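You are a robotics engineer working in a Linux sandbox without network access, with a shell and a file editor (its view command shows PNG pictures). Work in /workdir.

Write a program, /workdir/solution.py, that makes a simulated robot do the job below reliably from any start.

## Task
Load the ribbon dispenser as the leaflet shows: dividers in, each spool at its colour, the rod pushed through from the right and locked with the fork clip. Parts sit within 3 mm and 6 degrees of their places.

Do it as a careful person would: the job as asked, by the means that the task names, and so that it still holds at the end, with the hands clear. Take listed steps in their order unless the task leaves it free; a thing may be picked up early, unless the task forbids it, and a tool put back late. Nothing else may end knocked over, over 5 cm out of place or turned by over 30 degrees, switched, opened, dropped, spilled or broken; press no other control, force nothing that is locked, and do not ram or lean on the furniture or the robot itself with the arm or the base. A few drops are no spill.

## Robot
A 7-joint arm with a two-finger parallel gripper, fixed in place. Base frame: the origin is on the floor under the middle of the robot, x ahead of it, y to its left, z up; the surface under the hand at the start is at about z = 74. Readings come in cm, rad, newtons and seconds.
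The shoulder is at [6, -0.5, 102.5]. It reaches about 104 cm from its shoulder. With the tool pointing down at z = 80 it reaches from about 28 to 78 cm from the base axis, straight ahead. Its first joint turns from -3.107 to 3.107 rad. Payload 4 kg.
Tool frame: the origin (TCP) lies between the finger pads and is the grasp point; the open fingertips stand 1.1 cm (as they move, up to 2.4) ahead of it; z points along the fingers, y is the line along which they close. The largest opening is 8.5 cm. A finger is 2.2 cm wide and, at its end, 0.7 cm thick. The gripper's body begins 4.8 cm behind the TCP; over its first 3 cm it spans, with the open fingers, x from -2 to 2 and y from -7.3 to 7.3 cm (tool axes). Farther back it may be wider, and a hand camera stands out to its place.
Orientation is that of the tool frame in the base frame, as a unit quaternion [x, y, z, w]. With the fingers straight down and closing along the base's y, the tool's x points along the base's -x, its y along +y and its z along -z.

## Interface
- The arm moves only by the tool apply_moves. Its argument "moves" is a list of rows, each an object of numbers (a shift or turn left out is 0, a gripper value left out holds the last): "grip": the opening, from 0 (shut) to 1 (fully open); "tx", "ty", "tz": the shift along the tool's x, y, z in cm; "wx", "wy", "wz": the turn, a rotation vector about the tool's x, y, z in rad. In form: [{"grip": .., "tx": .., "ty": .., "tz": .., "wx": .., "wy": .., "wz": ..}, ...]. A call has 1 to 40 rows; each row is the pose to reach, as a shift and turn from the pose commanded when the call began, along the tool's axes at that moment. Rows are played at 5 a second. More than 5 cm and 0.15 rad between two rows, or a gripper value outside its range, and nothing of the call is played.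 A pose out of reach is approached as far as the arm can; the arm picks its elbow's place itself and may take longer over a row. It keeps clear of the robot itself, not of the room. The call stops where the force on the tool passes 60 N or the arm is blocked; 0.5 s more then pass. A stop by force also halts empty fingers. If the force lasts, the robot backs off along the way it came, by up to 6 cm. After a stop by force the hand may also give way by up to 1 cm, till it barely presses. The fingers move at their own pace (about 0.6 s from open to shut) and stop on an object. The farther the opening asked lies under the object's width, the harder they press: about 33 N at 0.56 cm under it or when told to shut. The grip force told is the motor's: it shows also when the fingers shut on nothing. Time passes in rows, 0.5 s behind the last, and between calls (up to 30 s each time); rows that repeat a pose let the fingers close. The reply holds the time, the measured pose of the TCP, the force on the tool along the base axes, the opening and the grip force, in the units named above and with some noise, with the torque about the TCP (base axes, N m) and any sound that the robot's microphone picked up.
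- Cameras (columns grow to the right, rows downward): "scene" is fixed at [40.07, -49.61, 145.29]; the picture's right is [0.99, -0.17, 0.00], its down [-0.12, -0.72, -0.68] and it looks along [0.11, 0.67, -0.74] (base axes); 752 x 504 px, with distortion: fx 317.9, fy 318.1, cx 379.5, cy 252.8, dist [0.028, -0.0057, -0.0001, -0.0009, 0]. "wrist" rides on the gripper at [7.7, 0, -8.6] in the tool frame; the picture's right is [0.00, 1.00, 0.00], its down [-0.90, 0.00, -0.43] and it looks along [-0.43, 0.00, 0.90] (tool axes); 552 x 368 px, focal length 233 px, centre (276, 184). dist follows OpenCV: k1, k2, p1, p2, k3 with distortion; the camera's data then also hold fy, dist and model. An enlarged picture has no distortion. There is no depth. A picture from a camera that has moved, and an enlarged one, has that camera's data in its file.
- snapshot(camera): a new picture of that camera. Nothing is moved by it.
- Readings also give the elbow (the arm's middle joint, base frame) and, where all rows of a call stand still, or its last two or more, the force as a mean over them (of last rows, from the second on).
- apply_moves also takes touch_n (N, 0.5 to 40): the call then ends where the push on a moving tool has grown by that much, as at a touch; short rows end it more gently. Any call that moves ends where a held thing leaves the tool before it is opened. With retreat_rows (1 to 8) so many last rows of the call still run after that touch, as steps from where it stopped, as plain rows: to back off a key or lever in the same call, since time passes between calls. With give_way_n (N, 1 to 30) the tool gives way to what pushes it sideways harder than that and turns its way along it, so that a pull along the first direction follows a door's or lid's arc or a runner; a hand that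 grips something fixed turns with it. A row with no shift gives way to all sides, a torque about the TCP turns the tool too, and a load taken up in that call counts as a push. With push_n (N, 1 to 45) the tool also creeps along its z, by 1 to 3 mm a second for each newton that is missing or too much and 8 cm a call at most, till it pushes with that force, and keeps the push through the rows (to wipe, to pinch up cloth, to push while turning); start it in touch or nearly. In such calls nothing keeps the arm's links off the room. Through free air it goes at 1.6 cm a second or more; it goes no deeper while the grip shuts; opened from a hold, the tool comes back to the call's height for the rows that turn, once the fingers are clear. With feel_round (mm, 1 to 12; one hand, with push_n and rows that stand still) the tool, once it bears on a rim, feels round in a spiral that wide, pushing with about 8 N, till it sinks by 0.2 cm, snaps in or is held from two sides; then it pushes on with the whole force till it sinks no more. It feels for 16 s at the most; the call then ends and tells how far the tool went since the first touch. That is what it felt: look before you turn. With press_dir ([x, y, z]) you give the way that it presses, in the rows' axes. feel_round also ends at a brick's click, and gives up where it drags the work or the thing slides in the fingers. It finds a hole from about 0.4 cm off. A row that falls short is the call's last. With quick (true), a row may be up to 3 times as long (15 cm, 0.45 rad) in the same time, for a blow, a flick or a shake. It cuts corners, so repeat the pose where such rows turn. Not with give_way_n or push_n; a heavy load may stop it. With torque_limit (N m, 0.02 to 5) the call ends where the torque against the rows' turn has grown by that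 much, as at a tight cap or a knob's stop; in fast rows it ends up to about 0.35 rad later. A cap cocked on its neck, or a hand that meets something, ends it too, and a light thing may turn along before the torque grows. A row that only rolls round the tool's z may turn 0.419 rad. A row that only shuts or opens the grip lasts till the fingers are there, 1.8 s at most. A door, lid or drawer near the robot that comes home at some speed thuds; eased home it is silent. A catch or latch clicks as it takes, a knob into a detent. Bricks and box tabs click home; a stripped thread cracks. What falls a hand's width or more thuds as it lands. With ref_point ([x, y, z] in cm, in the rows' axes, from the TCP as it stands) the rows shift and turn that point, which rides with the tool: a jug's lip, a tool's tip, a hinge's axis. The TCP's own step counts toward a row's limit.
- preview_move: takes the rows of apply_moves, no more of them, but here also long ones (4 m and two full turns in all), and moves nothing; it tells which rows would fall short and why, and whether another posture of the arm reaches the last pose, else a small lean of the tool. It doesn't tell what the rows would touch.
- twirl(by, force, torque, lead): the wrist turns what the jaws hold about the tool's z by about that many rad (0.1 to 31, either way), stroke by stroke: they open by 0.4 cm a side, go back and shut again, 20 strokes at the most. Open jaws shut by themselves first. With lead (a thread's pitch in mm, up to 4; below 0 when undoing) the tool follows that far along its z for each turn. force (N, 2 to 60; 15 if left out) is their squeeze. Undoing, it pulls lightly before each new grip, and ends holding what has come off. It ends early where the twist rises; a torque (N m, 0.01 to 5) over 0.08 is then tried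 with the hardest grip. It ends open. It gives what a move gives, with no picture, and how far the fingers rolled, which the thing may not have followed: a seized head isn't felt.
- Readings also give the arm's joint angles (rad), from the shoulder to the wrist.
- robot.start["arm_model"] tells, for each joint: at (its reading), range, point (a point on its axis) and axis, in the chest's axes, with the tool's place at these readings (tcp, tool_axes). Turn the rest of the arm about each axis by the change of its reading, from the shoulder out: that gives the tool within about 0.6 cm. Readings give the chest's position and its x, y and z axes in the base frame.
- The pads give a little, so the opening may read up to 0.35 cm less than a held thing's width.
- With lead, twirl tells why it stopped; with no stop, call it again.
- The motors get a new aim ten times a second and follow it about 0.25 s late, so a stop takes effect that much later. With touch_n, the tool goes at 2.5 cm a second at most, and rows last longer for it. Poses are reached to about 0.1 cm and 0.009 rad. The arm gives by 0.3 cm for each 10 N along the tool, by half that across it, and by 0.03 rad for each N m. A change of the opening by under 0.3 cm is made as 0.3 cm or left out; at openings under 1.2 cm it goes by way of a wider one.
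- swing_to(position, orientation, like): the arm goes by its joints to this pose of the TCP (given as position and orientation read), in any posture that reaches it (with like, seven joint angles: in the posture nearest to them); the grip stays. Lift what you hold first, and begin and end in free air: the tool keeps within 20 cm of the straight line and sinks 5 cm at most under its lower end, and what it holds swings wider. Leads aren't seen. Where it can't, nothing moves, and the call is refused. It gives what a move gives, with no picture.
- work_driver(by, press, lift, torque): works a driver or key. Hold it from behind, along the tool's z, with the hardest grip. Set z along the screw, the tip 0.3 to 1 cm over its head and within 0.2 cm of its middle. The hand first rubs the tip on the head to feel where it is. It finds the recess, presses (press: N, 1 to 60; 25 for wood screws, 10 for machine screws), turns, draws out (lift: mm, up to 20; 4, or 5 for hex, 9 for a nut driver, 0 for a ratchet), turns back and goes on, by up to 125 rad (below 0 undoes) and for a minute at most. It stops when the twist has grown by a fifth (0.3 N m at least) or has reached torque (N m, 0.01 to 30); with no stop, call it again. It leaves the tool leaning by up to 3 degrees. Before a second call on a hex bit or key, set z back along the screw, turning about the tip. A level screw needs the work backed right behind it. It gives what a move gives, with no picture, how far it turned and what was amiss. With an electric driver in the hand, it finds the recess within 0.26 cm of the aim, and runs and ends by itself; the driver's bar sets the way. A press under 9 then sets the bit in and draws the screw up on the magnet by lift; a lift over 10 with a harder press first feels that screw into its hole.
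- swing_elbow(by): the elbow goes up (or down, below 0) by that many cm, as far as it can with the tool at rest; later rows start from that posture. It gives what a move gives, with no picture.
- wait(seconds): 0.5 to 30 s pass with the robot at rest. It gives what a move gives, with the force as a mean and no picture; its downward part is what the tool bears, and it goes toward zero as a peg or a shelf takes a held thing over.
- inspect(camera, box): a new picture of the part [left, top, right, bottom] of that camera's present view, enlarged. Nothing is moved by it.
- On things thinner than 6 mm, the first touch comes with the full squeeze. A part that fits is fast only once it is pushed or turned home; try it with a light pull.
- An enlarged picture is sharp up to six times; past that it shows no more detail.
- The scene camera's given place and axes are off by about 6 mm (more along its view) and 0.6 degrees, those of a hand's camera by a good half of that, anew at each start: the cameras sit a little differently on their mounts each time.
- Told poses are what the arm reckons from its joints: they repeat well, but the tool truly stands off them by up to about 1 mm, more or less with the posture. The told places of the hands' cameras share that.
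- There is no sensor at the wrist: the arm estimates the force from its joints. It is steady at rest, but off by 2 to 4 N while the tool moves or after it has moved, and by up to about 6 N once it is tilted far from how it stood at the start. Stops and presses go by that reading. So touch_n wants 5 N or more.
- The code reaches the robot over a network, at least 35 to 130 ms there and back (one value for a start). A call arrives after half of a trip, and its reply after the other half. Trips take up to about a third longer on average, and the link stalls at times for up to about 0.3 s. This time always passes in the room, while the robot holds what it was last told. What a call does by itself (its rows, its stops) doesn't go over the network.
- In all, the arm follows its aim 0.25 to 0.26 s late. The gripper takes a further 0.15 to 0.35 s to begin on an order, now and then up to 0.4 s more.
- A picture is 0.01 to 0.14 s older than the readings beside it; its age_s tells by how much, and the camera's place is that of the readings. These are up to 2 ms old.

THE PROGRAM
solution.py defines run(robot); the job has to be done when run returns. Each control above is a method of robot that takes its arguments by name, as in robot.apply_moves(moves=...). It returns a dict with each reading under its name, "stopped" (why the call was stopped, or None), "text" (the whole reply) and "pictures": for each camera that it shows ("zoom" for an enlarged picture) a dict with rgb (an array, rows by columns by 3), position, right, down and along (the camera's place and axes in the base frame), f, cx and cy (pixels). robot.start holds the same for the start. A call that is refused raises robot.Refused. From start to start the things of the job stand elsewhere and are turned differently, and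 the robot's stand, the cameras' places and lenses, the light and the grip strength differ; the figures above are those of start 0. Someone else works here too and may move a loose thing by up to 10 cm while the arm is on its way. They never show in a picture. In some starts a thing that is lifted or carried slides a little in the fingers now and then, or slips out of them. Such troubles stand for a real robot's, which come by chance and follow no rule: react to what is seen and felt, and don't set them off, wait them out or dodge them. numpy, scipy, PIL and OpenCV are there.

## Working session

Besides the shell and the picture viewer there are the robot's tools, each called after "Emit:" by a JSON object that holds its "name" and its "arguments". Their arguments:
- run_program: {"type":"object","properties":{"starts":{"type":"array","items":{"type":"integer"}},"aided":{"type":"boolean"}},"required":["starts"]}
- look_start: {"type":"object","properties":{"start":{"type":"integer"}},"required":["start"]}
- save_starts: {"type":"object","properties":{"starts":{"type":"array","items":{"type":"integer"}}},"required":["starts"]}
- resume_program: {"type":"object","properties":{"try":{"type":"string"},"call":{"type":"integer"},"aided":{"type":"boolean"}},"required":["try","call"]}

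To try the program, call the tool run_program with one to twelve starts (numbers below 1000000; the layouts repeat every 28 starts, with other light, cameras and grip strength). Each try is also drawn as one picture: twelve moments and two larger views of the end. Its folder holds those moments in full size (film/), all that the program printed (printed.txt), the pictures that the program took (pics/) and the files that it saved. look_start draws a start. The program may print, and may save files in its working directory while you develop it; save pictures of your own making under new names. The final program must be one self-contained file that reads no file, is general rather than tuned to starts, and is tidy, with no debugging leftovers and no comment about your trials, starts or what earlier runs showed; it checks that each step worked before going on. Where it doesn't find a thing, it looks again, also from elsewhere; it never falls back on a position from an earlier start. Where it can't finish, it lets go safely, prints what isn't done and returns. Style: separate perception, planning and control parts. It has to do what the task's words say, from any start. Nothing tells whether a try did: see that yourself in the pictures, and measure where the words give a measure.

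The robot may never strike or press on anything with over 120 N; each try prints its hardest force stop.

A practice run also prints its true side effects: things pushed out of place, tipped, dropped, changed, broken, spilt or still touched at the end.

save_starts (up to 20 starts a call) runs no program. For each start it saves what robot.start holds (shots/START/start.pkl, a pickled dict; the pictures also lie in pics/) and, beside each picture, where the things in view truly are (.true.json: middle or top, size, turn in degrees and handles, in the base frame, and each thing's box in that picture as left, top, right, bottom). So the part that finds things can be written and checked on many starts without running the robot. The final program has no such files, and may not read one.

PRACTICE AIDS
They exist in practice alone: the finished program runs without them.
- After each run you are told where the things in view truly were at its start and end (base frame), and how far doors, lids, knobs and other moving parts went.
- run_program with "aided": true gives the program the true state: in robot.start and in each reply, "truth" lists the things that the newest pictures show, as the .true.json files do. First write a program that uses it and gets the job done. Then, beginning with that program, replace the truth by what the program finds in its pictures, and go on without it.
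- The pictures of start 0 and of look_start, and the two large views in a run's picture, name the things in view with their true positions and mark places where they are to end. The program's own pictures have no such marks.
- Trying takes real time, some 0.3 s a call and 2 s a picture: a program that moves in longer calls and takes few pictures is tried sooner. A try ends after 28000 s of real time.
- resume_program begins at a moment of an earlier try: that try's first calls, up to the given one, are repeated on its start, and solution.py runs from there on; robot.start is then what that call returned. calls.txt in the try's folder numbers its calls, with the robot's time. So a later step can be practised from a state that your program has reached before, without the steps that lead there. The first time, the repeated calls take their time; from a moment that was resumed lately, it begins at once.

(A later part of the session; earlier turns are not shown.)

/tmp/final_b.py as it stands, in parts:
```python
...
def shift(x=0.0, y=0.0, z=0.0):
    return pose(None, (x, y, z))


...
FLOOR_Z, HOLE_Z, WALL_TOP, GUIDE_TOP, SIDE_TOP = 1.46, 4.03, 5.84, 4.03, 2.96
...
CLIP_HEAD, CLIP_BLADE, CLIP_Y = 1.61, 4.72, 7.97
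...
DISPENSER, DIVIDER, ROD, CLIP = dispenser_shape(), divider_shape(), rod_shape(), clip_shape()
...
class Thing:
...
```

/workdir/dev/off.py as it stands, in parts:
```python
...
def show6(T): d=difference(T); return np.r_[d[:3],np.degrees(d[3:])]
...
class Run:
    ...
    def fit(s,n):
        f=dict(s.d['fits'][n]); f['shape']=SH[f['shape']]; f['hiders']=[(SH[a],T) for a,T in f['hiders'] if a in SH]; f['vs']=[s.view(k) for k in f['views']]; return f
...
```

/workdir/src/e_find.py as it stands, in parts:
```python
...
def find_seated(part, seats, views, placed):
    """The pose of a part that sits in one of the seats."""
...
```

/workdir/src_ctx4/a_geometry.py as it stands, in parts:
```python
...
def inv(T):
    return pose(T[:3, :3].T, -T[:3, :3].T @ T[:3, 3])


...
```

```bash
cd /workdir && grep -h "clip" runs/0[23]*/log.txt | grep -v "measure\|pick\|put\|grounded\|find_loose" | awk '{print $2,$3}' | sort | uniq -c | sort -rn | head; grep "find_seated clip\|<listcomp> clip" runs/0[234]*/log.txt | cut -c1-170 | head -30; sed -n 1,60p dev/shim.py
```

```text
      2 clip #236
      2 @297 the
      1 clip #454
      1 clip #323
      1 clip #310
      1 clip #288
      1 clip #249
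      1 clip #246
      1 clip #245
      1 @602 the
runs/023_start32/log.txt:   find_seated clip #236 [60.27 -9.76 80.21 | 0.4 -0.6 -2.9] e0.69 t0.96 s0.61
runs/023_start37/log.txt:   find_seated clip #236 [59.78 0.32 80.22 | -0.1 0.7 11.6] e0.74 t0.96 s0.61
runs/023_start50/log.txt:   find_seated clip #246 [63.49 -9.56 81.65 | 4.6 -0.0 -8.7] e0.48 t0.72 s0.78
runs/023_start50/log.txt:   find_seated clip #323 [63.49 -9.65 80.00 | -3.5 0.2 -9.0] e0.73 t0.93 s0.58
runs/025_start66/log.txt:   find_seated clip #249 [61.06 -1.14 79.96 | 10.1 -0.9 -3.1] e0.52 t0.91 s0.64
runs/026_start73/log.txt:   find_seated clip #288 [60.71 20.97 80.16 | -0.3 0.9 -3.6] e0.77 t0.95 s0.60
runs/026_start76/log.txt:   find_seated clip #245 [64.34 -1.08 80.13 | -0.8 -0.5 0.4] e0.73 t0.96 s0.60
runs/026_start77/log.txt:   find_seated clip #310 [63.15 -13.95 80.13 | -1.2 1.4 -169.0] e0.75 t0.94 s0.60
runs/030_start215/log.txt:   find_seated clip #454 [62.53 11.51 80.21 | -0.8 0.3 -5.4] e0.78 t0.98 s0.60


# ---------------- dev shim (not part of the solution) ----------------
import pickle as _pk, time as _tm, traceback as _tb
_LOG=open('log.txt','w'); _VIEWS=[]; _STATE=[]; _L=[None]; _N=[0]
def _log(*a): print(*a,file=_LOG,flush=True)
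def _s6(T):
    if T is None: return 'None'
    d=difference(T); return '[%.2f %.2f %.2f | %.1f %.1f %.1f]'%(*d[:3],*np.degrees(d[3:]))
def _name(shape):
    for k,v in list(globals().items())+list(SPOOLS.items()):
        if v is shape and k[0]!='_': return k.lower()
    return '?'
_ov=Camera._view
def _view(self,p):
    v=_ov(self,p); v.k=len(_VIEWS); _VIEWS.append(dict(tool=v.tool,width=v.width,mount=self.mount,gains=self.gains,call=_N[0])); return v
Camera._view=_view
_of=fit_shape; _FITS=[]
def fit_shape(shape,T,views,slack,hiders=(),frame=None):
    f=_of(shape,T,views,slack,hiders,frame); import sys; who=sys._getframe(1).f_code.co_name
    if who in('<listcomp>','<genexpr>'): who=sys._getframe(2).f_code.co_name
    ks=[getattr(v,'k',-1) for v in views]
    _FITS.append(dict(who=who,shape=_name(shape),T=T,views=ks,slack=slack,hiders=[(_name(s),U) for s,U in hiders],frame=frame,pose=f.pose,q=(f.edges,f.tones,f.seen)))
    if who not in('find_fixture','find_loose','find_seated','grounded'):
        F=T@shift(*shape.middle) if frame is None else frame
        _log('   fit#%d'%(len(_FITS)-1),who,_name(shape),ks,'d',_s6(inv(F)@f.pose@inv(T)@F),'e%.2f t%.2f s%.2f'%(f.edges,f.tones,f.seen))
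    return f
def _wrapfit(n):
    o=globals()[n]
    def w(*a,**k):
        f=o(*a,**k)
        if f.pose is not None: _log('  ',n,getattr(a[0],'name',None) or _name(a[0]),'#%d'%(len(_FITS)-1),_s6(f.pose),'e%.2f t%.2f s%.2f'%(f.edges,f.tones,f.seen))
        return f
    globals()[n]=w
for _n in('find_fixture','find_loose','find_seated'): _wrapfit(_n)
def _snap(tag):
    L=_L[0]; sc=L.scene
    _STATE.append(dict(tag=tag,call=_N[0],poses=[t.pose for t in sc.fixtures+[sc.leaflet]+sc.parts],leaf=None if sc.leaflet.shape is None else sc.leaflet.shape.corners,
        colours=sc.bay_colours,in_hand=None if sc.in_hand is None else sc.parts.index(sc.in_hand),bare=sc.bare_spots.astype(np.int8),mount=L.camera.mount,gains=L.camera.gains,aim=L.arm.aim,
        grasp=None if L.grasp is None else dict(L.grasp.__dict__)))
def _wrap(cls,n,show=lambda *a:'',snap=False):
    o=getattr(cls,n)
    def w(self,*a,**k):
        if snap: _snap(n)
        _log('%s @%d t%.0f'%(n,_N[0],_L[0].arm.reading['time']),show(*a))
        try: return o(self,*a,**k)
        except Setback as e:
            if not hasattr(e,'told'): e.told=1; _log('SETBACK @%d'%_N[0],e)
            raise
    setattr(cls,n,w)
_wrap(Lookout,'take_stock'); _wrap(Lookout,'review'); _wrap(Loader,'back_out'); _wrap(Loader,'finish',snap=True); _wrap(Loader,'press_clip',snap=True)
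_wrap(Loader,'pick',lambda p:p.name,True)
_opp=plan_part
def plan_part(sc,p):
    import sys; t=_tm.process_time(); pl=_opp(sc,p)
    if sys._getframe(1).f_code.co_name=='pick':
        _snap('plan')
        if pl: _log('   plan w%.1f o%.1f c%.1f tool %s lean %.0f cost %.1f cpu %.1f'%(pl.grasp.width,pl.grasp.opening,pl.grasp.cost,_s6(pl.pick@inv(HAND_DOWN))[:18],angle_between(pl.pick[:3,2],-EZ),pl.cost,_tm.process_time()-t))
    return pl
_onp=next_part
```

```bash
cd /workdir && cat > /tmp/d.py <<'E'
exec(open('/workdir/dev/off.py').read())
for name,n in (('023_start32',236),('023_start37',236),('023_start50',246),('023_start50',323),('025_start66',249),('026_start73',288),('026_start76',245),('026_start77',310),('030_start215',454)):
    R=Run(name); f=R.fit(n)
    D=[T for s,T in f['hiders'] if s is DISPENSER][0]
    S=D@shift(0,CLIP_Y,FLOOR_Z+CLIP_BLADE)
    part=Thing('clip','clip',CLIP,'orange')
    g=find_seated(part,[S@shift(z=a) for a in (0,1,2)],f['vs'],f['hiders'])
    print(name,n,show6(inv(S)@g.pose),'%.2f %.2f'%(g.edges,g.tones))
E
python3 /tmp/d.py; grep -n "#246" -B14 -A14 runs/023_start50/log.txt | cut -c1-150
```

```text
023_start32 236 [0.05 0.   0.02 0.08 0.64 0.35] 0.75 0.95
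023_start37 236 [ 0.05  0.01  0.05 -0.13  0.17 -0.28] 0.74 0.96
023_start50 246 [-0.02 -0.07  0.01 -0.4   0.58  0.27] 0.70 0.97
023_start50 323 [-0.01 -0.03 -0.17 -2.63  0.04 -0.41] 0.73 0.94
025_start66 249 [-0.02  0.13  0.17 -0.76 -0.18 -1.21] 0.51 0.74
026_start73 288 [ 0.06  0.05 -0.02 -0.22  0.56  0.53] 0.77 0.95
026_start76 245 [ 0.01  0.1  -0.05  1.03  0.    0.61] 0.76 0.98
026_start77 310 [-0.04 -0.05 -0.04 -0.6  -0.33 -0.65] 0.75 0.95
030_start215 454 [-0.05  0.04  0.03 -0.69  0.12  0.19] 0.79 0.98
225-   glide @293 touch off [ 0.24 -0.17  3.16] F [-1.7, 1.6, 2.7] 
226-   fit#218 measure_fixture dispenser [100] d [0.09 0.06 -0.04 | 0.0 -0.0 0.4] e0.72 t0.84 s0.17
227-   fit#219 measure clip [100] d [-0.06 -0.07 0.06 | -0.8 -0.6 -0.4] e0.78 t0.99 s0.64
228-   fit#220 measure clip [100] d [0.00 -0.00 0.15 | -0.0 -0.0 0.0] e0.00 t0.00 s0.00
229-SETBACK @296 the clip is not where it should be
230-take_stock @297 t481 
231-   find_fixture dispenser #224 [62.40 -17.42 73.99 | 0.0 0.0 -7.2] e0.63 t0.41 s1.00
232-   find_fixture rack #228 [73.49 -11.89 73.97 | 0.0 0.0 0.3] e0.62 t0.96 s0.75
233-   find_fixture spool_rest #232 [45.46 -3.68 74.01 | 0.0 0.0 155.1] e0.61 t0.96 s0.68
234-   find_fixture rod_rest #236 [59.47 -37.99 73.98 | 0.0 0.0 27.2] e0.66 t0.93 s0.72
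235-   fit#237 look_over dispenser [103, 104] d [-0.06 -0.07 -0.03 | 0.0 0.0 -1.3] e0.78 t0.76 s0.47
236-   find_seated divider #240 [61.68 -21.73 75.45 | -0.5 0.4 -8.5] e0.63 t0.91 s0.27
237-   find_seated divider #242 [62.10 -19.06 75.40 | -1.5 0.7 -8.5] e0.53 t0.92 s0.23
238-   find_seated divider #243 [62.92 -13.17 75.44 | 0.8 0.3 -8.6] e0.55 t0.87 s0.27
239:   find_seated clip #246 [63.49 -9.56 81.65 | 4.6 -0.0 -8.7] e0.48 t0.72 s0.78
240-   fit#247 look_over dispenser [103, 104] d [-0.00 0.00 -0.03 | 0.0 0.0 -0.0] e0.81 t0.81 s0.44
241-   fit#248 look_over rack [105, 106] d [0.04 -0.07 -0.05 | 0.0 0.0 0.1] e0.62 t0.96 s1.00
242-   find_seated divider #252 [74.16 -16.44 74.39 | 6.7 -1.6 0.3] e0.23 t0.42 s0.84
243-   fit#253 look_over rack [105, 106] d [0.00 0.00 -0.08 | 0.0 0.0 0.0] e0.62 t0.96 s1.00
244-   find_seated divider #257 [74.17 -16.44 74.42 | 6.7 -1.8 0.2] e0.23 t0.42 s0.85
245-   fit#258 look_over spool_rest [107, 108] d [-0.05 0.00 -0.02 | 0.0 0.0 0.1] e0.70 t1.00 s1.00
246-   fit#259 look_over spool_rest [107, 108] d [0.00 -0.00 -0.01 | 0.0 0.0 -0.0] e0.70 t1.00 s1.00
247-   fit#260 look_over rod_rest [109, 110] d [-0.07 -0.02 -0.06 | 0.0 0.0 0.7] e0.43 t0.95 s1.00
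248-   fit#261 look_over rod_rest [109, 110] d [-0.02 -0.00 -0.06 | 0.0 0.0 -0.5] e0.42 t0.94 s1.00
249-   find_loose divider #268 [60.04 -14.52 83.51 | 78.6 53.6 46.9] e0.19 t0.22 s1.00
250-   find_loose divider #275 [65.95 -17.45 82.19 | 8.9 -97.5 -22.8] e0.33 t0.34 s1.00
251-   find_loose divider #296 [73.93 -11.63 75.55 | 81.0 0.0 0.2] e0.05 t0.33 s1.00
252-   find_loose divider #303 [71.12 -18.14 78.55 | -88.6 -91.6 -53.8] e0.10 t0.38 s0.98
253-SETBACK @329 the divider was not found
```

Emit:
{"name": "run_program", "arguments": {"starts": [516,517,518,519,520,521,522,523,524,525,526,527], "aided": false}}

```text
start 516: the program ran to its end; ended at 509 s after 303 calls; force stops 0; side effects: none; picture: runs/041_start516/film.png
truly, at the start (base frame, cm): white ribbon dispenser middle [60.4, -14.4, 76.9], turned 91.0 degrees; red ribbon spool middle [48.1, -15.3, 77.1], turned 172.0 degrees; yellow ribbon spool middle [50.3, 0.8, 77.1], turned 172.0 degrees; green ribbon spool middle [47.4, -20.6, 77.1], turned 172.0 degrees; blue ribbon spool middle [49.6, -4.6, 77.1], turned 172.0 degrees; pink ribbon spool middle [48.8, -9.9, 77.1], turned 172.0 degrees; black divider middle [72.5, -8.5, 77.3], turned -86.0 degrees; black divider middle [72.8, -13.0, 77.3], turned -86.0 degrees; black divider middle [73.1, -17.5, 77.3], turned -86.0 degrees; black divider middle [73.4, -22.0, 77.3], turned -86.0 degrees; orange fork clip middle [69.2, 10.2, 74.5], turned -62.0 degrees; spindle rod middle [46.9, -36.7, 76.5], turned -27.0 degrees; spool rest middle [48.8, -9.9, 74.6], turned -98.0 degrees
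truly, at the end (base frame, cm): white ribbon dispenser middle [60.4, -14.4, 76.9], turned 91.0 degrees; red ribbon spool middle [60.5, -19.8, 78.0], turned 1.0 degrees; yellow ribbon spool middle [60.5, -17.1, 78.0], turned 2.0 degrees; green ribbon spool middle [60.4, -14.2, 78.0], turned 2.0 degrees; blue ribbon spool middle [60.3, -11.4, 78.0], turned 2.0 degrees; pink ribbon spool middle [60.3, -8.5, 78.0], turned 2.0 degrees; black divider middle [60.3, -9.9, 78.2], turned -89.0 degrees; black divider middle [60.3, -12.7, 78.2], turned -89.0 degrees; black divider middle [60.4, -15.6, 78.2], turned -89.0 degrees; black divider middle [60.5, -18.4, 78.2], turned -89.0 degrees; orange fork clip middle [60.5, -22.1, 78.7], turned -89.0 degrees; spindle rod middle [60.4, -13.9, 78.0], turned -179.0 degrees; spool rest middle [48.8, -9.9, 74.6], turned -98.0 degrees; divider rest middle [72.8, -13.0, 74.9], turned -86.0 degrees; rod rest middle [47.4, -35.7, 75.4], turned -117.0 degrees; leaflet middle [88.2, -17.0, 87.3], turned -90.0 degrees
Looking again: the dispenser is not where it was.
The dispenser is loaded and locked.

start 517: the program ran to its end; ended at 455 s after 280 calls; force stops 0; side effects: none; picture: runs/041_start517/film.png
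truly, at the start (base frame, cm): white ribbon dispenser middle [60.6, 1.9, 76.9], turned -92.0 degrees; red ribbon spool middle [48.4, 11.4, 77.1], turned -178.0 degrees; yellow ribbon spool middle [47.7, 27.5, 77.1], turned -178.0 degrees; green ribbon spool middle [48.6, 6.0, 77.1], turned -178.0 degrees; blue ribbon spool middle [47.9, 22.1, 77.1], turned -178.0 degrees; pink ribbon spool middle [48.2, 16.7, 77.1], turned -178.0 degrees; black divider middle [72.0, 12.9, 77.3], turned -91.0 degrees; black divider middle [71.9, 8.4, 77.3], turned -91.0 degrees; black divider middle [71.8, 3.9, 77.3], turned -91.0 degrees; black divider middle [71.7, -0.6, 77.3], turned -91.0 degrees; orange fork clip middle [72.4, 27.7, 74.5], turned -155.0 degrees; spindle rod middle [48.6, -11.0, 76.5], turned -5.0 degrees; rod rest middle [48.8, -9.9, 75.4], turned -95.0 degrees; white shelf bar middle [49.8, -43.8, 74.8], turned -90.0 degrees; white shelf bar middle [57.3, -43.8, 74.8], turned -90.0 degrees
truly, at the end (base frame, cm): white ribbon dispenser middle [60.6, 1.9, 76.9], turned -92.0 degrees; red ribbon spool middle [60.7, 7.5, 78.0], turned 178.0 degrees; yellow ribbon spool middle [60.6, 4.7, 78.0], turned -2.0 degrees; green ribbon spool middle [60.5, 1.9, 78.0], turned 178.0 degrees; blue ribbon spool middle [60.4, -1.0, 78.0], turned 178.0 degrees; pink ribbon spool middle [60.3, -3.9, 78.0], turned 178.0 degrees; black divider middle [60.6, 3.2, 78.2], turned -92.0 degrees; black divider middle [60.7, 6.0, 78.2], turned -92.0 degrees; black divider middle [60.5, -2.6, 78.2], turned -92.0 degrees; black divider middle [60.5, 0.3, 78.2], turned -92.0 degrees; orange fork clip middle [60.9, 9.7, 78.7], turned 88.0 degrees; spindle rod middle [60.5, 1.5,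 78.0], turned -2.0 degrees; divider rest middle [71.9, 8.4, 74.9], turned -91.0 degrees; leaflet middle [88.7, 2.2, 87.3], turned -91.0 degrees; spool rest middle [48.2, 16.7, 74.6], turned -88.0 degrees; rod rest middle [48.8, -9.9, 75.4], turned -95.0 degrees
The dispenser is loaded and locked.

start 518: the program ran to its end; ended at 468 s after 277 calls; force stops 0; side effects: none; picture: runs/041_start518/film.png
truly, at the start (base frame, cm): white ribbon dispenser middle [63.2, -9.2, 76.9], turned -90.0 degrees; red ribbon spool middle [47.6, -10.4, 77.1], turned 161.0 degrees; yellow ribbon spool middle [52.8, 5.0, 77.1], turned 161.0 degrees; green ribbon spool middle [45.9, -15.5, 77.1], turned 161.0 degrees; blue ribbon spool middle [51.1, -0.1, 77.1], turned 161.0 degrees; pink ribbon spool middle [49.3, -5.2, 77.1], turned 161.0 degrees; black divider middle [73.5, -3.7, 77.3], turned -90.0 degrees; black divider middle [73.5, -8.2, 77.3], turned -90.0 degrees; black divider middle [73.5, -12.7, 77.3], turned -90.0 degrees; black divider middle [73.5, -17.2, 77.3], turned -90.0 degrees; orange fork clip middle [69.6, 10.3, 74.5], turned -159.0 degrees; spindle rod middle [58.5, -32.3, 76.5], turned -29.0 degrees; spool rest middle [49.3, -5.2, 74.6], turned -109.0 degrees; divider rest middle [73.5, -8.2, 74.9], turned -90.0 degrees; rod rest middle [59.1, -31.4, 75.4], turned -119.0 degrees; leaflet middle [88.2, -12.0, 87.3], turned -90.0 degrees
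truly, at the end (base frame, cm): white ribbon dispenser middle [63.2, -9.2, 76.9], turned -90.0 degrees; red ribbon spool middle [63.1, -3.8, 78.0], turned 0.0 degrees; yellow ribbon spool middle [63.2, -6.6, 78.0], turned -180.0 degrees; green ribbon spool middle [63.2, -9.5, 78.0], turned -180.0 degrees; blue ribbon spool middle [63.2, -12.3, 78.0], turned -1.0 degrees; pink ribbon spool middle [63.2, -15.1, 78.0], turned -179.0 degrees; black divider middle [63.2, -13.7, 78.2], turned -90.0 degrees; black divider middle [63.2, -10.9, 78.2], turned -90.0 degrees; black divider middle [63.2, -8.0, 78.2], turned -90.0 degrees; black divider middle [63.1, -5.2, 78.2], turned -90.0 degrees; orange fork clip middle [63.2, -1.4, 78.7], turned 90.0 degrees; spindle rod middle [63.2, -9.7, 78.0], turned 0.0 degrees; divider rest middle [73.5, -8.2, 74.9], turned -90.0 degrees; leaflet middle [88.2, -12.0, 87.3], turned -90.0 degrees; spool rest middle [49.3, -5.2, 74.6], turned -109.0 degrees; rod rest middle [59.1, -31.3, 75.4], turned -119.0 degrees
The dispenser is loaded and locked.

start 519: the program ran to its end; ended at 497 s after 303 calls; force stops 0; side effects: none; picture: runs/041_start519/film.png
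truly, at the start (base frame, cm): white ribbon dispenser middle [60.1, 4.6, 76.9], turned -85.0 degrees; red ribbon spool middle [43.6, 5.2, 77.1], turned 173.0 degrees; yellow ribbon spool middle [45.5, 21.3, 77.1], turned 173.0 degrees; green ribbon spool middle [43.0, -0.1, 77.1], turned 173.0 degrees; blue ribbon spool middle [44.8, 16.0, 77.1], turned 173.0 degrees; pink ribbon spool middle [44.2, 10.6, 77.1], turned 173.0 degrees; black divider middle [71.1, 10.3, 77.3], turned -90.0 degrees; black divider middle [71.1, 5.8, 77.3], turned -90.0 degrees; black divider middle [71.1, 1.3, 77.3], turned -90.0 degrees; black divider middle [71.1, -3.2, 77.3], turned -90.0 degrees; orange fork clip middle [57.7, 20.3, 74.5], turned -23.0 degrees; spindle rod middle [52.4, -21.1, 76.5], turned -14.0 degrees; spool rest middle [44.2, 10.6, 74.6], turned -97.0 degrees; divider rest middle [71.1, 5.8, 74.9], turned -90.0 degrees
truly, at the end (base frame, cm): white ribbon dispenser middle [60.1, 4.6, 76.9], turned -85.0 degrees; red ribbon spool middle [59.6, 10.2, 78.0], turned -174.0 degrees; yellow ribbon spool middle [59.9, 7.4, 78.0], turned -174.0 degrees; green ribbon spool middle [60.2, 4.6, 78.0], turned -174.0 degrees; blue ribbon spool middle [60.4, 1.6, 78.0], turned 5.0 degrees; pink ribbon spool middle [60.7, -1.1, 78.0], turned -174.0 degrees; black divider middle [60.6, 0.2, 78.2], turned -85.0 degrees; black divider middle [60.0, 5.9, 78.2], turned -85.0 degrees; black divider middle [59.8, 8.7, 78.2], turned -85.0 degrees; black divider middle [60.3, 3.0, 78.2], turned -84.0 degrees; orange fork clip middle [59.4, 12.3, 78.7], turned 96.0 degrees; spindle rod middle [60.2, 4.2, 78.0], turned 5.0 degrees; divider rest middle [71.1, 5.8, 74.9], turned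 -90.0 degrees; leaflet middle [88.2, 3.0, 87.3], turned -90.0 degrees; spool rest middle [44.2, 10.6, 74.6], turned -97.0 degrees; rod rest middle [52.7, -20.0, 75.4], turned -104.0 degrees
Looking again: the dispenser is not where it was.
The dispenser is loaded and locked.

start 520: the program ran to its end; ended at 526 s after 299 calls; force stops 0; side effects: none; picture: runs/041_start520/film.png
truly, at the start (base frame, cm): white ribbon dispenser middle [61.5, -4.1, 76.9], turned -95.0 degrees; red ribbon spool middle [45.5, 0.4, 77.1], turned -177.0 degrees; yellow ribbon spool middle [44.6, 16.6, 77.1], turned -177.0 degrees; green ribbon spool middle [45.8, -5.0, 77.1], turned -177.0 degrees; blue ribbon spool middle [44.9, 11.2, 77.1], turned -177.0 degrees; pink ribbon spool middle [45.2, 5.8, 77.1], turned -177.0 degrees; black divider middle [73.6, 2.5, 77.3], turned -90.0 degrees; black divider middle [73.6, -2.0, 77.3], turned -90.0 degrees; black divider middle [73.6, -6.5, 77.3], turned -90.0 degrees; black divider middle [73.6, -11.0, 77.3], turned -90.0 degrees; orange fork clip middle [57.4, 16.1, 74.5], turned 48.0 degrees; spindle rod middle [50.4, -30.2, 76.5], turned 25.0 degrees; rod rest middle [50.0, -29.1, 75.4], turned -65.0 degrees; white shelf bar middle [49.8, -53.8, 74.8], turned -90.0 degrees; white shelf bar middle [57.3, -53.8, 74.8], turned -90.0 degrees
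truly, at the end (base frame, cm): white ribbon dispenser middle [61.5, -4.1, 76.9], turned -95.0 degrees; red ribbon spool middle [62.0, 1.4, 78.0], turned -5.0 degrees; yellow ribbon spool middle [61.8, -1.4, 78.0], turned -6.0 degrees; green ribbon spool middle [61.4, -4.3, 78.0], turned -6.0 degrees; blue ribbon spool middle [61.2, -7.1, 78.0], turned 175.0 degrees; pink ribbon spool middle [60.9, -10.0, 78.0], turned 174.0 degrees; black divider middle [61.4, -5.8, 78.2], turned -95.0 degrees; black divider middle [61.9, -0.1, 78.2], turned -95.0 degrees; black divider middle [61.6, -2.9, 78.2], turned -95.0 degrees; black divider middle [61.1, -8.7, 78.2], turned -95.0 degrees; orange fork clip middle [62.2, 3.5, 78.7], turned 85.0 degrees; spindle rod middle [61.4, -4.6, 78.0], turned -5.0 degrees; spool rest middle [45.2, 5.8, 74.6], turned -87.0 degrees; divider rest middle [73.6, -2.0, 74.9], turned -90.0 degrees; rod rest middle [50.0, -29.2, 75.4], turned -66.0 degrees; leaflet middle [88.6, -7.1, 87.3], turned -90.0 degrees
The dispenser is loaded and locked.

start 521: the program ran to its end; ended at 538 s after 312 calls; force stops 0; side effects: none; picture: runs/041_start521/film.png
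truly, at the start (base frame, cm): white ribbon dispenser middle [60.0, 13.2, 76.9], turned -94.0 degrees; red ribbon spool middle [47.9, 20.2, 77.1], turned -159.0 degrees; yellow ribbon spool middle [42.0, 35.3, 77.1], turned -159.0 degrees; green ribbon spool middle [49.8, 15.2, 77.1], turned -159.0 degrees; blue ribbon spool middle [44.0, 30.3, 77.1], turned -159.0 degrees; pink ribbon spool middle [45.9, 25.2, 77.1], turned -159.0 degrees; black divider middle [72.8, 16.0, 77.3], turned -94.0 degrees; black divider middle [72.4, 11.5, 77.3], turned -94.0 degrees; black divider middle [72.1, 7.0, 77.3], turned -94.0 degrees; black divider middle [71.8, 2.5, 77.3], turned -94.0 degrees; orange fork clip middle [62.7, 34.5, 74.5], turned -121.0 degrees; spindle rod middle [47.0, -2.9, 76.5], turned 7.0 degrees; spool rest middle [45.9, 25.2, 74.6], turned -69.0 degrees; rod rest middle [46.9, -1.8, 75.4], turned -83.0 degrees; divider rest middle [72.4, 11.5, 74.9], turned -94.0 degrees
truly, at the end (base frame, cm): white ribbon dispenser middle [60.1, 13.2, 76.9], turned -94.0 degrees; red ribbon spool middle [60.5, 18.8, 78.0], turned 176.0 degrees; yellow ribbon spool middle [60.3, 16.0, 78.0], turned -4.0 degrees; green ribbon spool middle [60.0, 13.1, 78.0], turned 176.0 degrees; blue ribbon spool middle [59.8, 10.1, 78.0], turned -4.0 degrees; pink ribbon spool middle [59.6, 7.3, 78.0], turned -4.0 degrees; black divider middle [59.7, 8.7, 78.2], turned -95.0 degrees; black divider middle [60.2, 14.4, 78.2], turned -94.0 degrees; black divider middle [60.4, 17.3, 78.2], turned -94.0 degrees; black divider middle [59.9, 11.6, 78.2], turned -94.0 degrees; orange fork clip middle [60.6, 20.9, 78.7], turned 86.0 degrees; spindle rod middle [60.0, 12.7, 78.0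], turned -4.0 degrees; spool rest middle [45.9, 25.2, 74.6], turned -69.0 degrees; divider rest middle [72.4, 11.3, 74.9], turned -94.0 degrees; rod rest middle [46.9, -1.8, 75.4], turned -83.0 degrees; leaflet middle [88.8, 10.6, 87.3], turned -91.0 degrees
Looking again: the part slipped out of the fingers.
The dispenser is loaded and locked.

start 522: the program ran to its end; ended at 510 s after 295 calls; force stops 0; side effects: none; picture: runs/041_start522/film.png
truly, at the start (base frame, cm): white ribbon dispenser middle [59.2, 23.1, 76.9], turned -89.0 degrees; red ribbon spool middle [42.3, 23.7, 77.1], turned -178.0 degrees; yellow ribbon spool middle [41.8, 39.9, 77.1], turned -178.0 degrees; green ribbon spool middle [42.5, 18.3, 77.1], turned -178.0 degrees; blue ribbon spool middle [41.9, 34.5, 77.1], turned -178.0 degrees; pink ribbon spool middle [42.1, 29.1, 77.1], turned -178.0 degrees; black divider middle [72.4, 25.8, 77.3], turned -90.0 degrees; black divider middle [72.4, 21.3, 77.3], turned -90.0 degrees; black divider middle [72.4, 16.8, 77.3], turned -90.0 degrees; black divider middle [72.4, 12.3, 77.3], turned -90.0 degrees; orange fork clip middle [55.4, 41.8, 74.5], turned 58.0 degrees; spindle rod middle [52.4, 0.8, 76.5], turned 36.0 degrees; rod rest middle [51.8, 1.7, 75.4], turned -54.0 degrees; white shelf bar middle [49.8, -23.8, 74.8], turned -90.0 degrees; white shelf bar middle [57.3, -23.8, 74.8], turned -90.0 degrees; white shelf bar middle [64.8, -23.8, 74.8], turned -90.0 degrees
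truly, at the end (base frame, cm): white ribbon dispenser middle [59.2, 23.1, 76.9], turned -89.0 degrees; red ribbon spool middle [59.2, 28.7, 78.0], turned 0.0 degrees; yellow ribbon spool middle [59.1, 25.7, 78.0], turned 1.0 degrees; green ribbon spool middle [59.2, 22.9, 78.0], turned -179.0 degrees; blue ribbon spool middle [59.3, 20.1, 78.0], turned -179.0 degrees; pink ribbon spool middle [59.3, 17.3, 78.0], turned 1.0 degrees; black divider middle [59.3, 18.6, 78.2], turned -89.0 degrees; black divider middle [59.3, 21.5, 78.2], turned -89.0 degrees; black divider middle [59.2, 27.2, 78.2], turned -89.0 degrees; black divider middle [59.3, 24.3, 78.2], turned -89.0 degrees; orange fork clip middle [59.2, 30.8, 78.7], turned 91.0 degrees; spindle rod middle [59.2, 22.6, 78.0], turned 1.0 degrees; spool rest middle [42.1, 29.1, 74.6], turned -88.0 degrees; divider rest middle [72.4, 21.3, 74.9], turned -90.0 degrees; rod rest middle [51.7, 1.7, 75.4], turned -54.0 degrees; leaflet middle [89.1, 21.7, 87.3], turned -90.0 degrees
The dispenser is loaded and locked.

start 523: the program ran to its end; ended at 458 s after 282 calls; force stops 0; side effects: none; picture: runs/041_start523/film.png
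truly, at the start (base frame, cm): white ribbon dispenser middle [61.8, 3.7, 76.9], turned -96.0 degrees; red ribbon spool middle [42.5, 3.4, 77.1], turned 166.0 degrees; yellow ribbon spool middle [46.3, 19.1, 77.1], turned 166.0 degrees; green ribbon spool middle [41.2, -1.8, 77.1], turned 166.0 degrees; blue ribbon spool middle [45.0, 13.9, 77.1], turned 166.0 degrees; pink ribbon spool middle [43.7, 8.6, 77.1], turned 166.0 degrees; black divider middle [73.6, 7.5, 77.3], turned -90.0 degrees; black divider middle [73.6, 3.0, 77.3], turned -90.0 degrees; black divider middle [73.6, -1.5, 77.3], turned -90.0 degrees; black divider middle [73.6, -6.0, 77.3], turned -90.0 degrees; orange fork clip middle [68.0, 20.3, 74.5], turned 170.0 degrees; spindle rod middle [58.8, -21.1, 76.5], turned 14.0 degrees; blue sweet roll middle [40.8, 62.0, 77.8], turned -90.0 degrees; spool rest middle [43.7, 8.6, 74.6], turned -104.0 degrees; pink sweet roll middle [49.8, 62.0, 77.8], turned -90.0 degrees
truly, at the end (base frame, cm): white ribbon dispenser middle [61.8, 3.7, 76.9], turned -96.0 degrees; red ribbon spool middle [62.4, 9.3, 78.0], turned -6.0 degrees; yellow ribbon spool middle [62.0, 6.5, 78.0], turned 174.0 degrees; green ribbon spool middle [61.8, 3.4, 78.0], turned 174.0 degrees; blue ribbon spool middle [61.5, 0.7, 78.0], turned 174.0 degrees; pink ribbon spool middle [61.2, -2.2, 78.0], turned 175.0 degrees; black divider middle [61.7, 2.0, 78.2], turned -96.0 degrees; black divider middle [62.2, 7.8, 78.2], turned -96.0 degrees; black divider middle [62.0, 4.9, 78.2], turned -96.0 degrees; black divider middle [61.4, -0.8, 78.2], turned -96.0 degrees; orange fork clip middle [62.6, 11.3, 78.7], turned 84.0 degrees; spindle rod middle [61.7, 3.2, 78.0],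 turned -6.0 degrees; spool rest middle [43.7, 8.6, 74.6], turned -104.0 degrees; divider rest middle [73.6, 3.0, 74.9], turned -90.0 degrees; rod rest middle [58.6, -20.0, 75.4], turned -76.0 degrees; leaflet middle [88.2, -2.0, 87.3], turned -90.0 degrees
The dispenser is loaded and locked.

start 524: the program ran to its end; ended at 3350 s after 1952 calls; force stops 0; side effects: none; picture: runs/041_start524/film.png
truly, at the start (base frame, cm): white ribbon dispenser middle [64.4, -8.9, 76.9], turned -89.0 degrees; red ribbon spool middle [51.8, -7.2, 77.1], turned -164.0 degrees; yellow ribbon spool middle [47.4, 8.4, 77.1], turned -164.0 degrees; green ribbon spool middle [53.2, -12.4, 77.1], turned -164.0 degrees; blue ribbon spool middle [48.9, 3.2, 77.1], turned -164.0 degrees; pink ribbon spool middle [50.3, -2.0, 77.1], turned -164.0 degrees; black divider middle [76.0, -5.0, 77.3], turned -92.0 degrees; black divider middle [75.8, -9.5, 77.3], turned -92.0 degrees; black divider middle [75.6, -14.0, 77.3], turned -92.0 degrees; black divider middle [75.5, -18.5, 77.3], turned -92.0 degrees; orange fork clip middle [72.8, 4.3, 74.7], turned -104.0 degrees; spindle rod middle [63.9, -31.8, 76.5], turned -35.0 degrees; rod rest middle [64.5, -30.9, 75.4], turned -125.0 degrees; spool rest middle [50.3, -2.0, 74.6], turned -74.0 degrees; white shelf bar middle [54.8, -58.8, 74.8], turned -90.0 degrees
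truly, at the end (base frame, cm): white ribbon dispenser middle [64.4, -8.9, 76.9], turned -89.0 degrees; red ribbon spool middle [51.8, -7.2, 77.1], turned -164.0 degrees; yellow ribbon spool middle [47.4, 8.4, 77.1], turned -165.0 degrees; green ribbon spool middle [53.2, -12.4, 77.1], turned 17.0 degrees; blue ribbon spool middle [48.9, 3.2, 77.1], turned -164.0 degrees; pink ribbon spool middle [50.3, -2.0, 77.1], turned -164.0 degrees; black divider middle [57.2, -11.3, 76.3], turned 157.0 degrees; black divider middle [64.3, -4.9, 78.2], turned -89.0 degrees; black divider middle [64.3, -7.7, 78.2], turned -89.0 degrees; black divider middle [75.4, -23.7, 74.2], turned -89.0 degrees; orange fork clip middle [72.8, 4.3, 74.7], turned -104.0 degrees; spindle rod middle [63.9, -31.8, 76.5], turned -35.0 degrees; divider rest middle [75.8, -9.4, 74.9], turned -92.0 degrees; spool rest middle [50.3, -2.0, 74.6], turned -74.0 degrees; leaflet middle [93.2, -12.0, 87.3], turned -90.0 degrees
Looking again: the part slipped out of the fingers.
Looking again: the part slipped out of the fingers.
Looking again: the divider is not where it should be.
Looking again: the divider cannot be reached.
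Looking again: the divider cannot be reached.
Looking again: the divider cannot be reached.
Looking again: the divider cannot be reached.
Looking again: the divider is not where it should be.
Looking again: the divider is not where it should be.
Looking again: the divider is not where it should be.
Looking again: the divider cannot be reached.
Looking again: the divider cannot be reached.
Looking again: the divider cannot be reached.
Looking again: the divider cannot be reached.
Looking again: the divider cannot be reached.
Looking again: the divider cannot be reached.
Looking again: the divider is not where it should be.
Looking again: the divider cannot be reached.
Looking again: the divider cannot be reached.
Looking again: the divider is not where it should be.
Looking again: the divider is not where it should be.
Looking again: the divider cannot be reached.
Looking again: the divider is not where it should be.
Looking again: the divider is not where it should be.
Looking again: the divider is not where it should be.
Looking again: the divider is not where it should be.
Looking again: the divider was not found.
Looking again: the divider is not where it should be.
Looking again: the divider is not where it should be.
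Looking again: the divider cannot be reached.
Looking again: the divider is not where it should be.
Looking again: the divider cannot be reached.
Looking again: the divider is not where it should be.
Looking again: the divider cannot be reached.
Looking again: the divider is not where it should be.
Looking again: the divider cannot be reached.
Looking again: the divider is not where it should be.
Looking again: the divider is not where it should be.
Looking again: the divider is not where it should be.
Looking again: the divider cannot be reached.
Looking again: the divider cannot be reached.
Looking again: the divider cannot be reached.
Not in place: divider, divider, red spool, yellow spool, green spool, blue spool, pink spool, rod, clip.

start 525: the program ran to its end; ended at 460 s after 277 calls; force stops 0; side effects: none; picture: runs/041_start525/film.png
truly, at the start (base frame, cm): white ribbon dispenser middle [61.6, -6.4, 76.9], turned 102.0 degrees; red ribbon spool middle [44.7, -5.2, 77.1], turned -178.0 degrees; yellow ribbon spool middle [44.2, 11.0, 77.1], turned -178.0 degrees; green ribbon spool middle [44.9, -10.6, 77.1], turned -178.0 degrees; blue ribbon spool middle [44.4, 5.6, 77.1], turned -178.0 degrees; pink ribbon spool middle [44.6, 0.2, 77.1], turned -178.0 degrees; black divider middle [73.6, 2.5, 77.3], turned -90.0 degrees; black divider middle [73.6, -2.0, 77.3], turned -90.0 degrees; black divider middle [73.6, -6.5, 77.3], turned -90.0 degrees; black divider middle [73.6, -11.0, 77.3], turned -90.0 degrees; orange fork clip middle [64.1, 9.0, 74.5], turned 153.0 degrees; spindle rod middle [54.7, -30.0, 76.5], turned -9.0 degrees; rod rest middle [54.9, -28.9, 75.4], turned -99.0 degrees; spool rest middle [44.6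, 0.2, 74.6], turned -88.0 degrees; white shelf bar middle [49.8, -53.8, 74.8], turned -90.0 degrees; white shelf bar middle [57.3, -53.8, 74.8], turned -90.0 degrees
truly, at the end (base frame, cm): white ribbon dispenser middle [61.6, -6.4, 76.9], turned 102.0 degrees; red ribbon spool middle [62.7, -11.6, 78.0], turned 12.0 degrees; yellow ribbon spool middle [62.0, -8.8, 78.0], turned 12.0 degrees; green ribbon spool middle [61.5, -6.2, 78.0], turned -168.0 degrees; blue ribbon spool middle [60.9, -3.4, 78.0], turned -168.0 degrees; pink ribbon spool middle [60.3, -0.4, 78.0], turned 12.0 degrees; black divider middle [61.3, -4.8, 78.2], turned -78.0 degrees; black divider middle [62.4, -10.3, 78.2], turned -78.0 degrees; black divider middle [61.8, -7.5, 78.2], turned -78.0 degrees; black divider middle [60.7, -1.9, 78.2], turned -78.0 degrees; orange fork clip middle [63.2, -13.9, 78.7], turned -78.0 degrees; spindle rod middle [61.5, -5.9, 78.0], turned 12.0 degrees; divider rest middle [73.6, -2.0, 74.9], turned -90.0 degrees; leaflet middle [88.2, -7.0, 87.3], turned -90.0 degrees; spool rest middle [44.6, 0.2, 74.6], turned -88.0 degrees; rod rest middle [54.9, -28.9, 75.4], turned -100.0 degrees
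The dispenser is loaded and locked.

start 526: the program ran to its end; ended at 569 s after 338 calls; force stops 0; side effects: none; picture: runs/041_start526/film.png
truly, at the start (base frame, cm): white ribbon dispenser middle [62.4, -17.3, 76.9], turned -98.0 degrees; red ribbon spool middle [43.3, -8.6, 77.1], turned 155.0 degrees; yellow ribbon spool middle [50.1, 6.1, 77.1], turned 155.0 degrees; green ribbon spool middle [41.0, -13.5, 77.1], turned 155.0 degrees; blue ribbon spool middle [47.8, 1.2, 77.1], turned 155.0 degrees; pink ribbon spool middle [45.6, -3.7, 77.1], turned 155.0 degrees; black divider middle [73.6, -7.5, 77.3], turned -90.0 degrees; black divider middle [73.6, -12.0, 77.3], turned -90.0 degrees; black divider middle [73.6, -16.5, 77.3], turned -90.0 degrees; black divider middle [73.6, -21.0, 77.3], turned -90.0 degrees; orange fork clip middle [63.0, 3.2, 74.5], turned 156.0 degrees; spindle rod middle [60.2, -39.6, 76.5], turned 27.0 degrees; rod rest middle [59.7, -38.6, 75.4], turned -63.0 degrees; spool rest middle [45.6, -3.7, 74.6], turned -115.0 degrees; white shelf bar middle [49.8, -63.8, 74.8], turned -90.0 degrees
truly, at the end (base frame, cm): white ribbon dispenser middle [62.4, -17.3, 76.9], turned -98.0 degrees; red ribbon spool middle [63.3, -11.8, 78.0], turned 172.0 degrees; yellow ribbon spool middle [62.8, -14.7, 78.0], turned -9.0 degrees; green ribbon spool middle [62.4, -17.6, 78.0], turned 171.0 degrees; blue ribbon spool middle [62.0, -20.5, 78.0], turned 174.0 degrees; pink ribbon spool middle [61.6, -23.3, 78.0], turned 172.0 degrees; black divider middle [62.1, -19.0, 78.2], turned -98.0 degrees; black divider middle [62.6, -16.2, 78.2], turned -98.0 degrees; black divider middle [61.7, -21.8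, 78.2], turned -98.0 degrees; black divider middle [63.0, -13.3, 78.2], turned -98.0 degrees; orange fork clip middle [63.5, -9.7, 78.7], turned -98.0 degrees; spindle rod middle [62.3, -17.8, 78.0], turned -9.0 degrees; spool rest middle [45.6, -3.7, 74.6], turned -115.0 degrees; divider rest middle [73.6, -12.0, 74.9], turned -90.0 degrees; leaflet middle [88.2, -17.0, 87.3], turned -90.0 degrees; rod rest middle [59.7, -38.6, 75.4], turned -63.0 degrees
The dispenser is loaded and locked.

start 527: the program ran to its end; ended at 2124 s after 1214 calls; force stops 0; side effects: none; picture: runs/041_start527/film.png
truly, at the start (base frame, cm): white ribbon dispenser middle [62.9, 16.7, 76.9], turned -85.0 degrees; red ribbon spool middle [44.3, 22.8, 77.1], turned 154.0 degrees; yellow ribbon spool middle [51.4, 37.3, 77.1], turned 154.0 degrees; green ribbon spool middle [41.9, 18.0, 77.1], turned 154.0 degrees; blue ribbon spool middle [49.0, 32.5, 77.1], turned 154.0 degrees; pink ribbon spool middle [46.7, 27.7, 77.1], turned 154.0 degrees; black divider middle [73.6, 22.5, 77.3], turned -90.0 degrees; black divider middle [73.6, 18.0, 77.3], turned -90.0 degrees; black divider middle [73.6, 13.5, 77.3], turned -90.0 degrees; black divider middle [73.6, 9.0, 77.3], turned -90.0 degrees; orange fork clip middle [63.1, 35.5, 74.5], turned -27.0 degrees; spindle rod middle [47.6, 1.8, 76.5], turned 12.0 degrees; spool rest middle [46.7, 27.7, 74.6], turned -116.0 degrees
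truly, at the end (base frame, cm): 
Looking again: the part slipped out of the fingers.
Looking again: the clip cannot be reached.
Looking again: the clip cannot be reached.
Looking again: the clip cannot be reached.
Looking again: the clip cannot be reached.
Looking again: the clip cannot be reached.
Looking again: the clip cannot be reached.
Looking again: the clip cannot be reached.
Looking again: the clip cannot be reached.
Looking again: the clip cannot be reached.
Looking again: the clip cannot be reached.
Looking again: the clip cannot be reached.
Looking again: the clip cannot be reached.
Looking again: the clip cannot be reached.
Looking again: the clip cannot be reached.
Looking again: the clip cannot be reached.
Looking again: the clip cannot be reached.
Looking again: the clip cannot be reached.
Looking again: the clip cannot be reached.
Looking again: the clip cannot be reached.
Looking again: the clip cannot be reached.
Looking again: the clip cannot be reached.
Looking again: the clip cannot be reached.
Looking again: the clip cannot be reached.
Looking again: the clip cannot be reached.
Looking again: the clip cannot be reached.
Looking again: the clip cannot be reached.
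Looking again: the clip cannot be reached.
Looking again: the clip cannot be reached.
Looking again: the clip cannot be reached.
Looking again: the clip cannot be reached.
Looking again: the clip cannot be reached.
Looking again: the clip cannot be reached.
Not in place: clip.
```

```bash
cd /workdir && cmp solution.py /tmp/final_b.py && echo same; ls runs/041_start524/pics | grep png | sort -n | sed -n 1,140p | tr '\n' ' '
```

```text
same
000_scene.png 000_wrist.png 004_wrist.png 006_wrist.png 009_zoom.png 011_zoom.png 014_zoom.png 016_zoom.png 018_zoom.png 021_zoom.png 023_zoom.png 026_zoom.png 028_zoom.png 031_zoom.png 033_zoom.png 035_zoom.png 038_zoom.png 040_zoom.png 043_zoom.png 045_zoom.png 050_zoom.png 054_zoom.png 055_zoom.png 062_zoom.png 065_zoom.png 067_zoom.png 070_zoom.png 076_zoom.png 079_zoom.png 080_zoom.png 088_zoom.png 090_zoom.png 093_zoom.png 096_zoom.png 103_wrist.png 106_wrist.png 109_zoom.png 111_zoom.png 113_zoom.png 115_zoom.png 118_zoom.png 120_zoom.png 122_zoom.png 125_zoom.png 127_zoom.png 129_zoom.png 131_zoom.png 133_zoom.png 136_zoom.png 138_zoom.png 141_zoom.png 146_zoom.png 153_wrist.png 155_wrist.png 158_zoom.png 160_zoom.png 162_zoom.png 164_zoom.png 166_zoom.png 169_zoom.png 171_zoom.png 173_zoom.png 175_zoom.png 177_zoom.png 180_zoom.png 182_zoom.png 184_zoom.png 186_zoom.png 189_zoom.png 191_zoom.png 193_zoom.png 195_zoom.png 197_zoom.png 200_zoom.png 203_wrist.png 205_wrist.png 208_zoom.png 210_zoom.png 212_zoom.png 214_zoom.png 216_zoom.png 218_zoom.png 221_zoom.png 223_zoom.png 225_zoom.png 227_zoom.png 229_zoom.png 231_zoom.png 234_zoom.png 236_zoom.png 238_zoom.png 240_zoom.png 242_zoom.png 244_zoom.png 248_wrist.png 250_wrist.png 252_zoom.png 255_zoom.png 257_zoom.png 259_zoom.png 261_zoom.png 263_zoom.png 265_zoom.png 267_zoom.png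 270_zoom.png 272_zoom.png 274_zoom.png 276_zoom.png 278_zoom.png 280_zoom.png 282_zoom.png 285_zoom.png 287_zoom.png 289_zoom.png 292_wrist.png 294_wrist.png 297_zoom.png 299_zoom.png 301_zoom.png 303_zoom.png 305_zoom.png 307_zoom.png 309_zoom.png 311_zoom.png 313_zoom.png 316_zoom.png 318_zoom.png 320_zoom.png 322_zoom.png 324_zoom.png 326_zoom.png 328_zoom.png 330_zoom.png 332_zoom.png 335_zoom.png 337_zoom.png 340_wrist.png 342_wrist.png 344_zoom.png 346_zoom.png 
```

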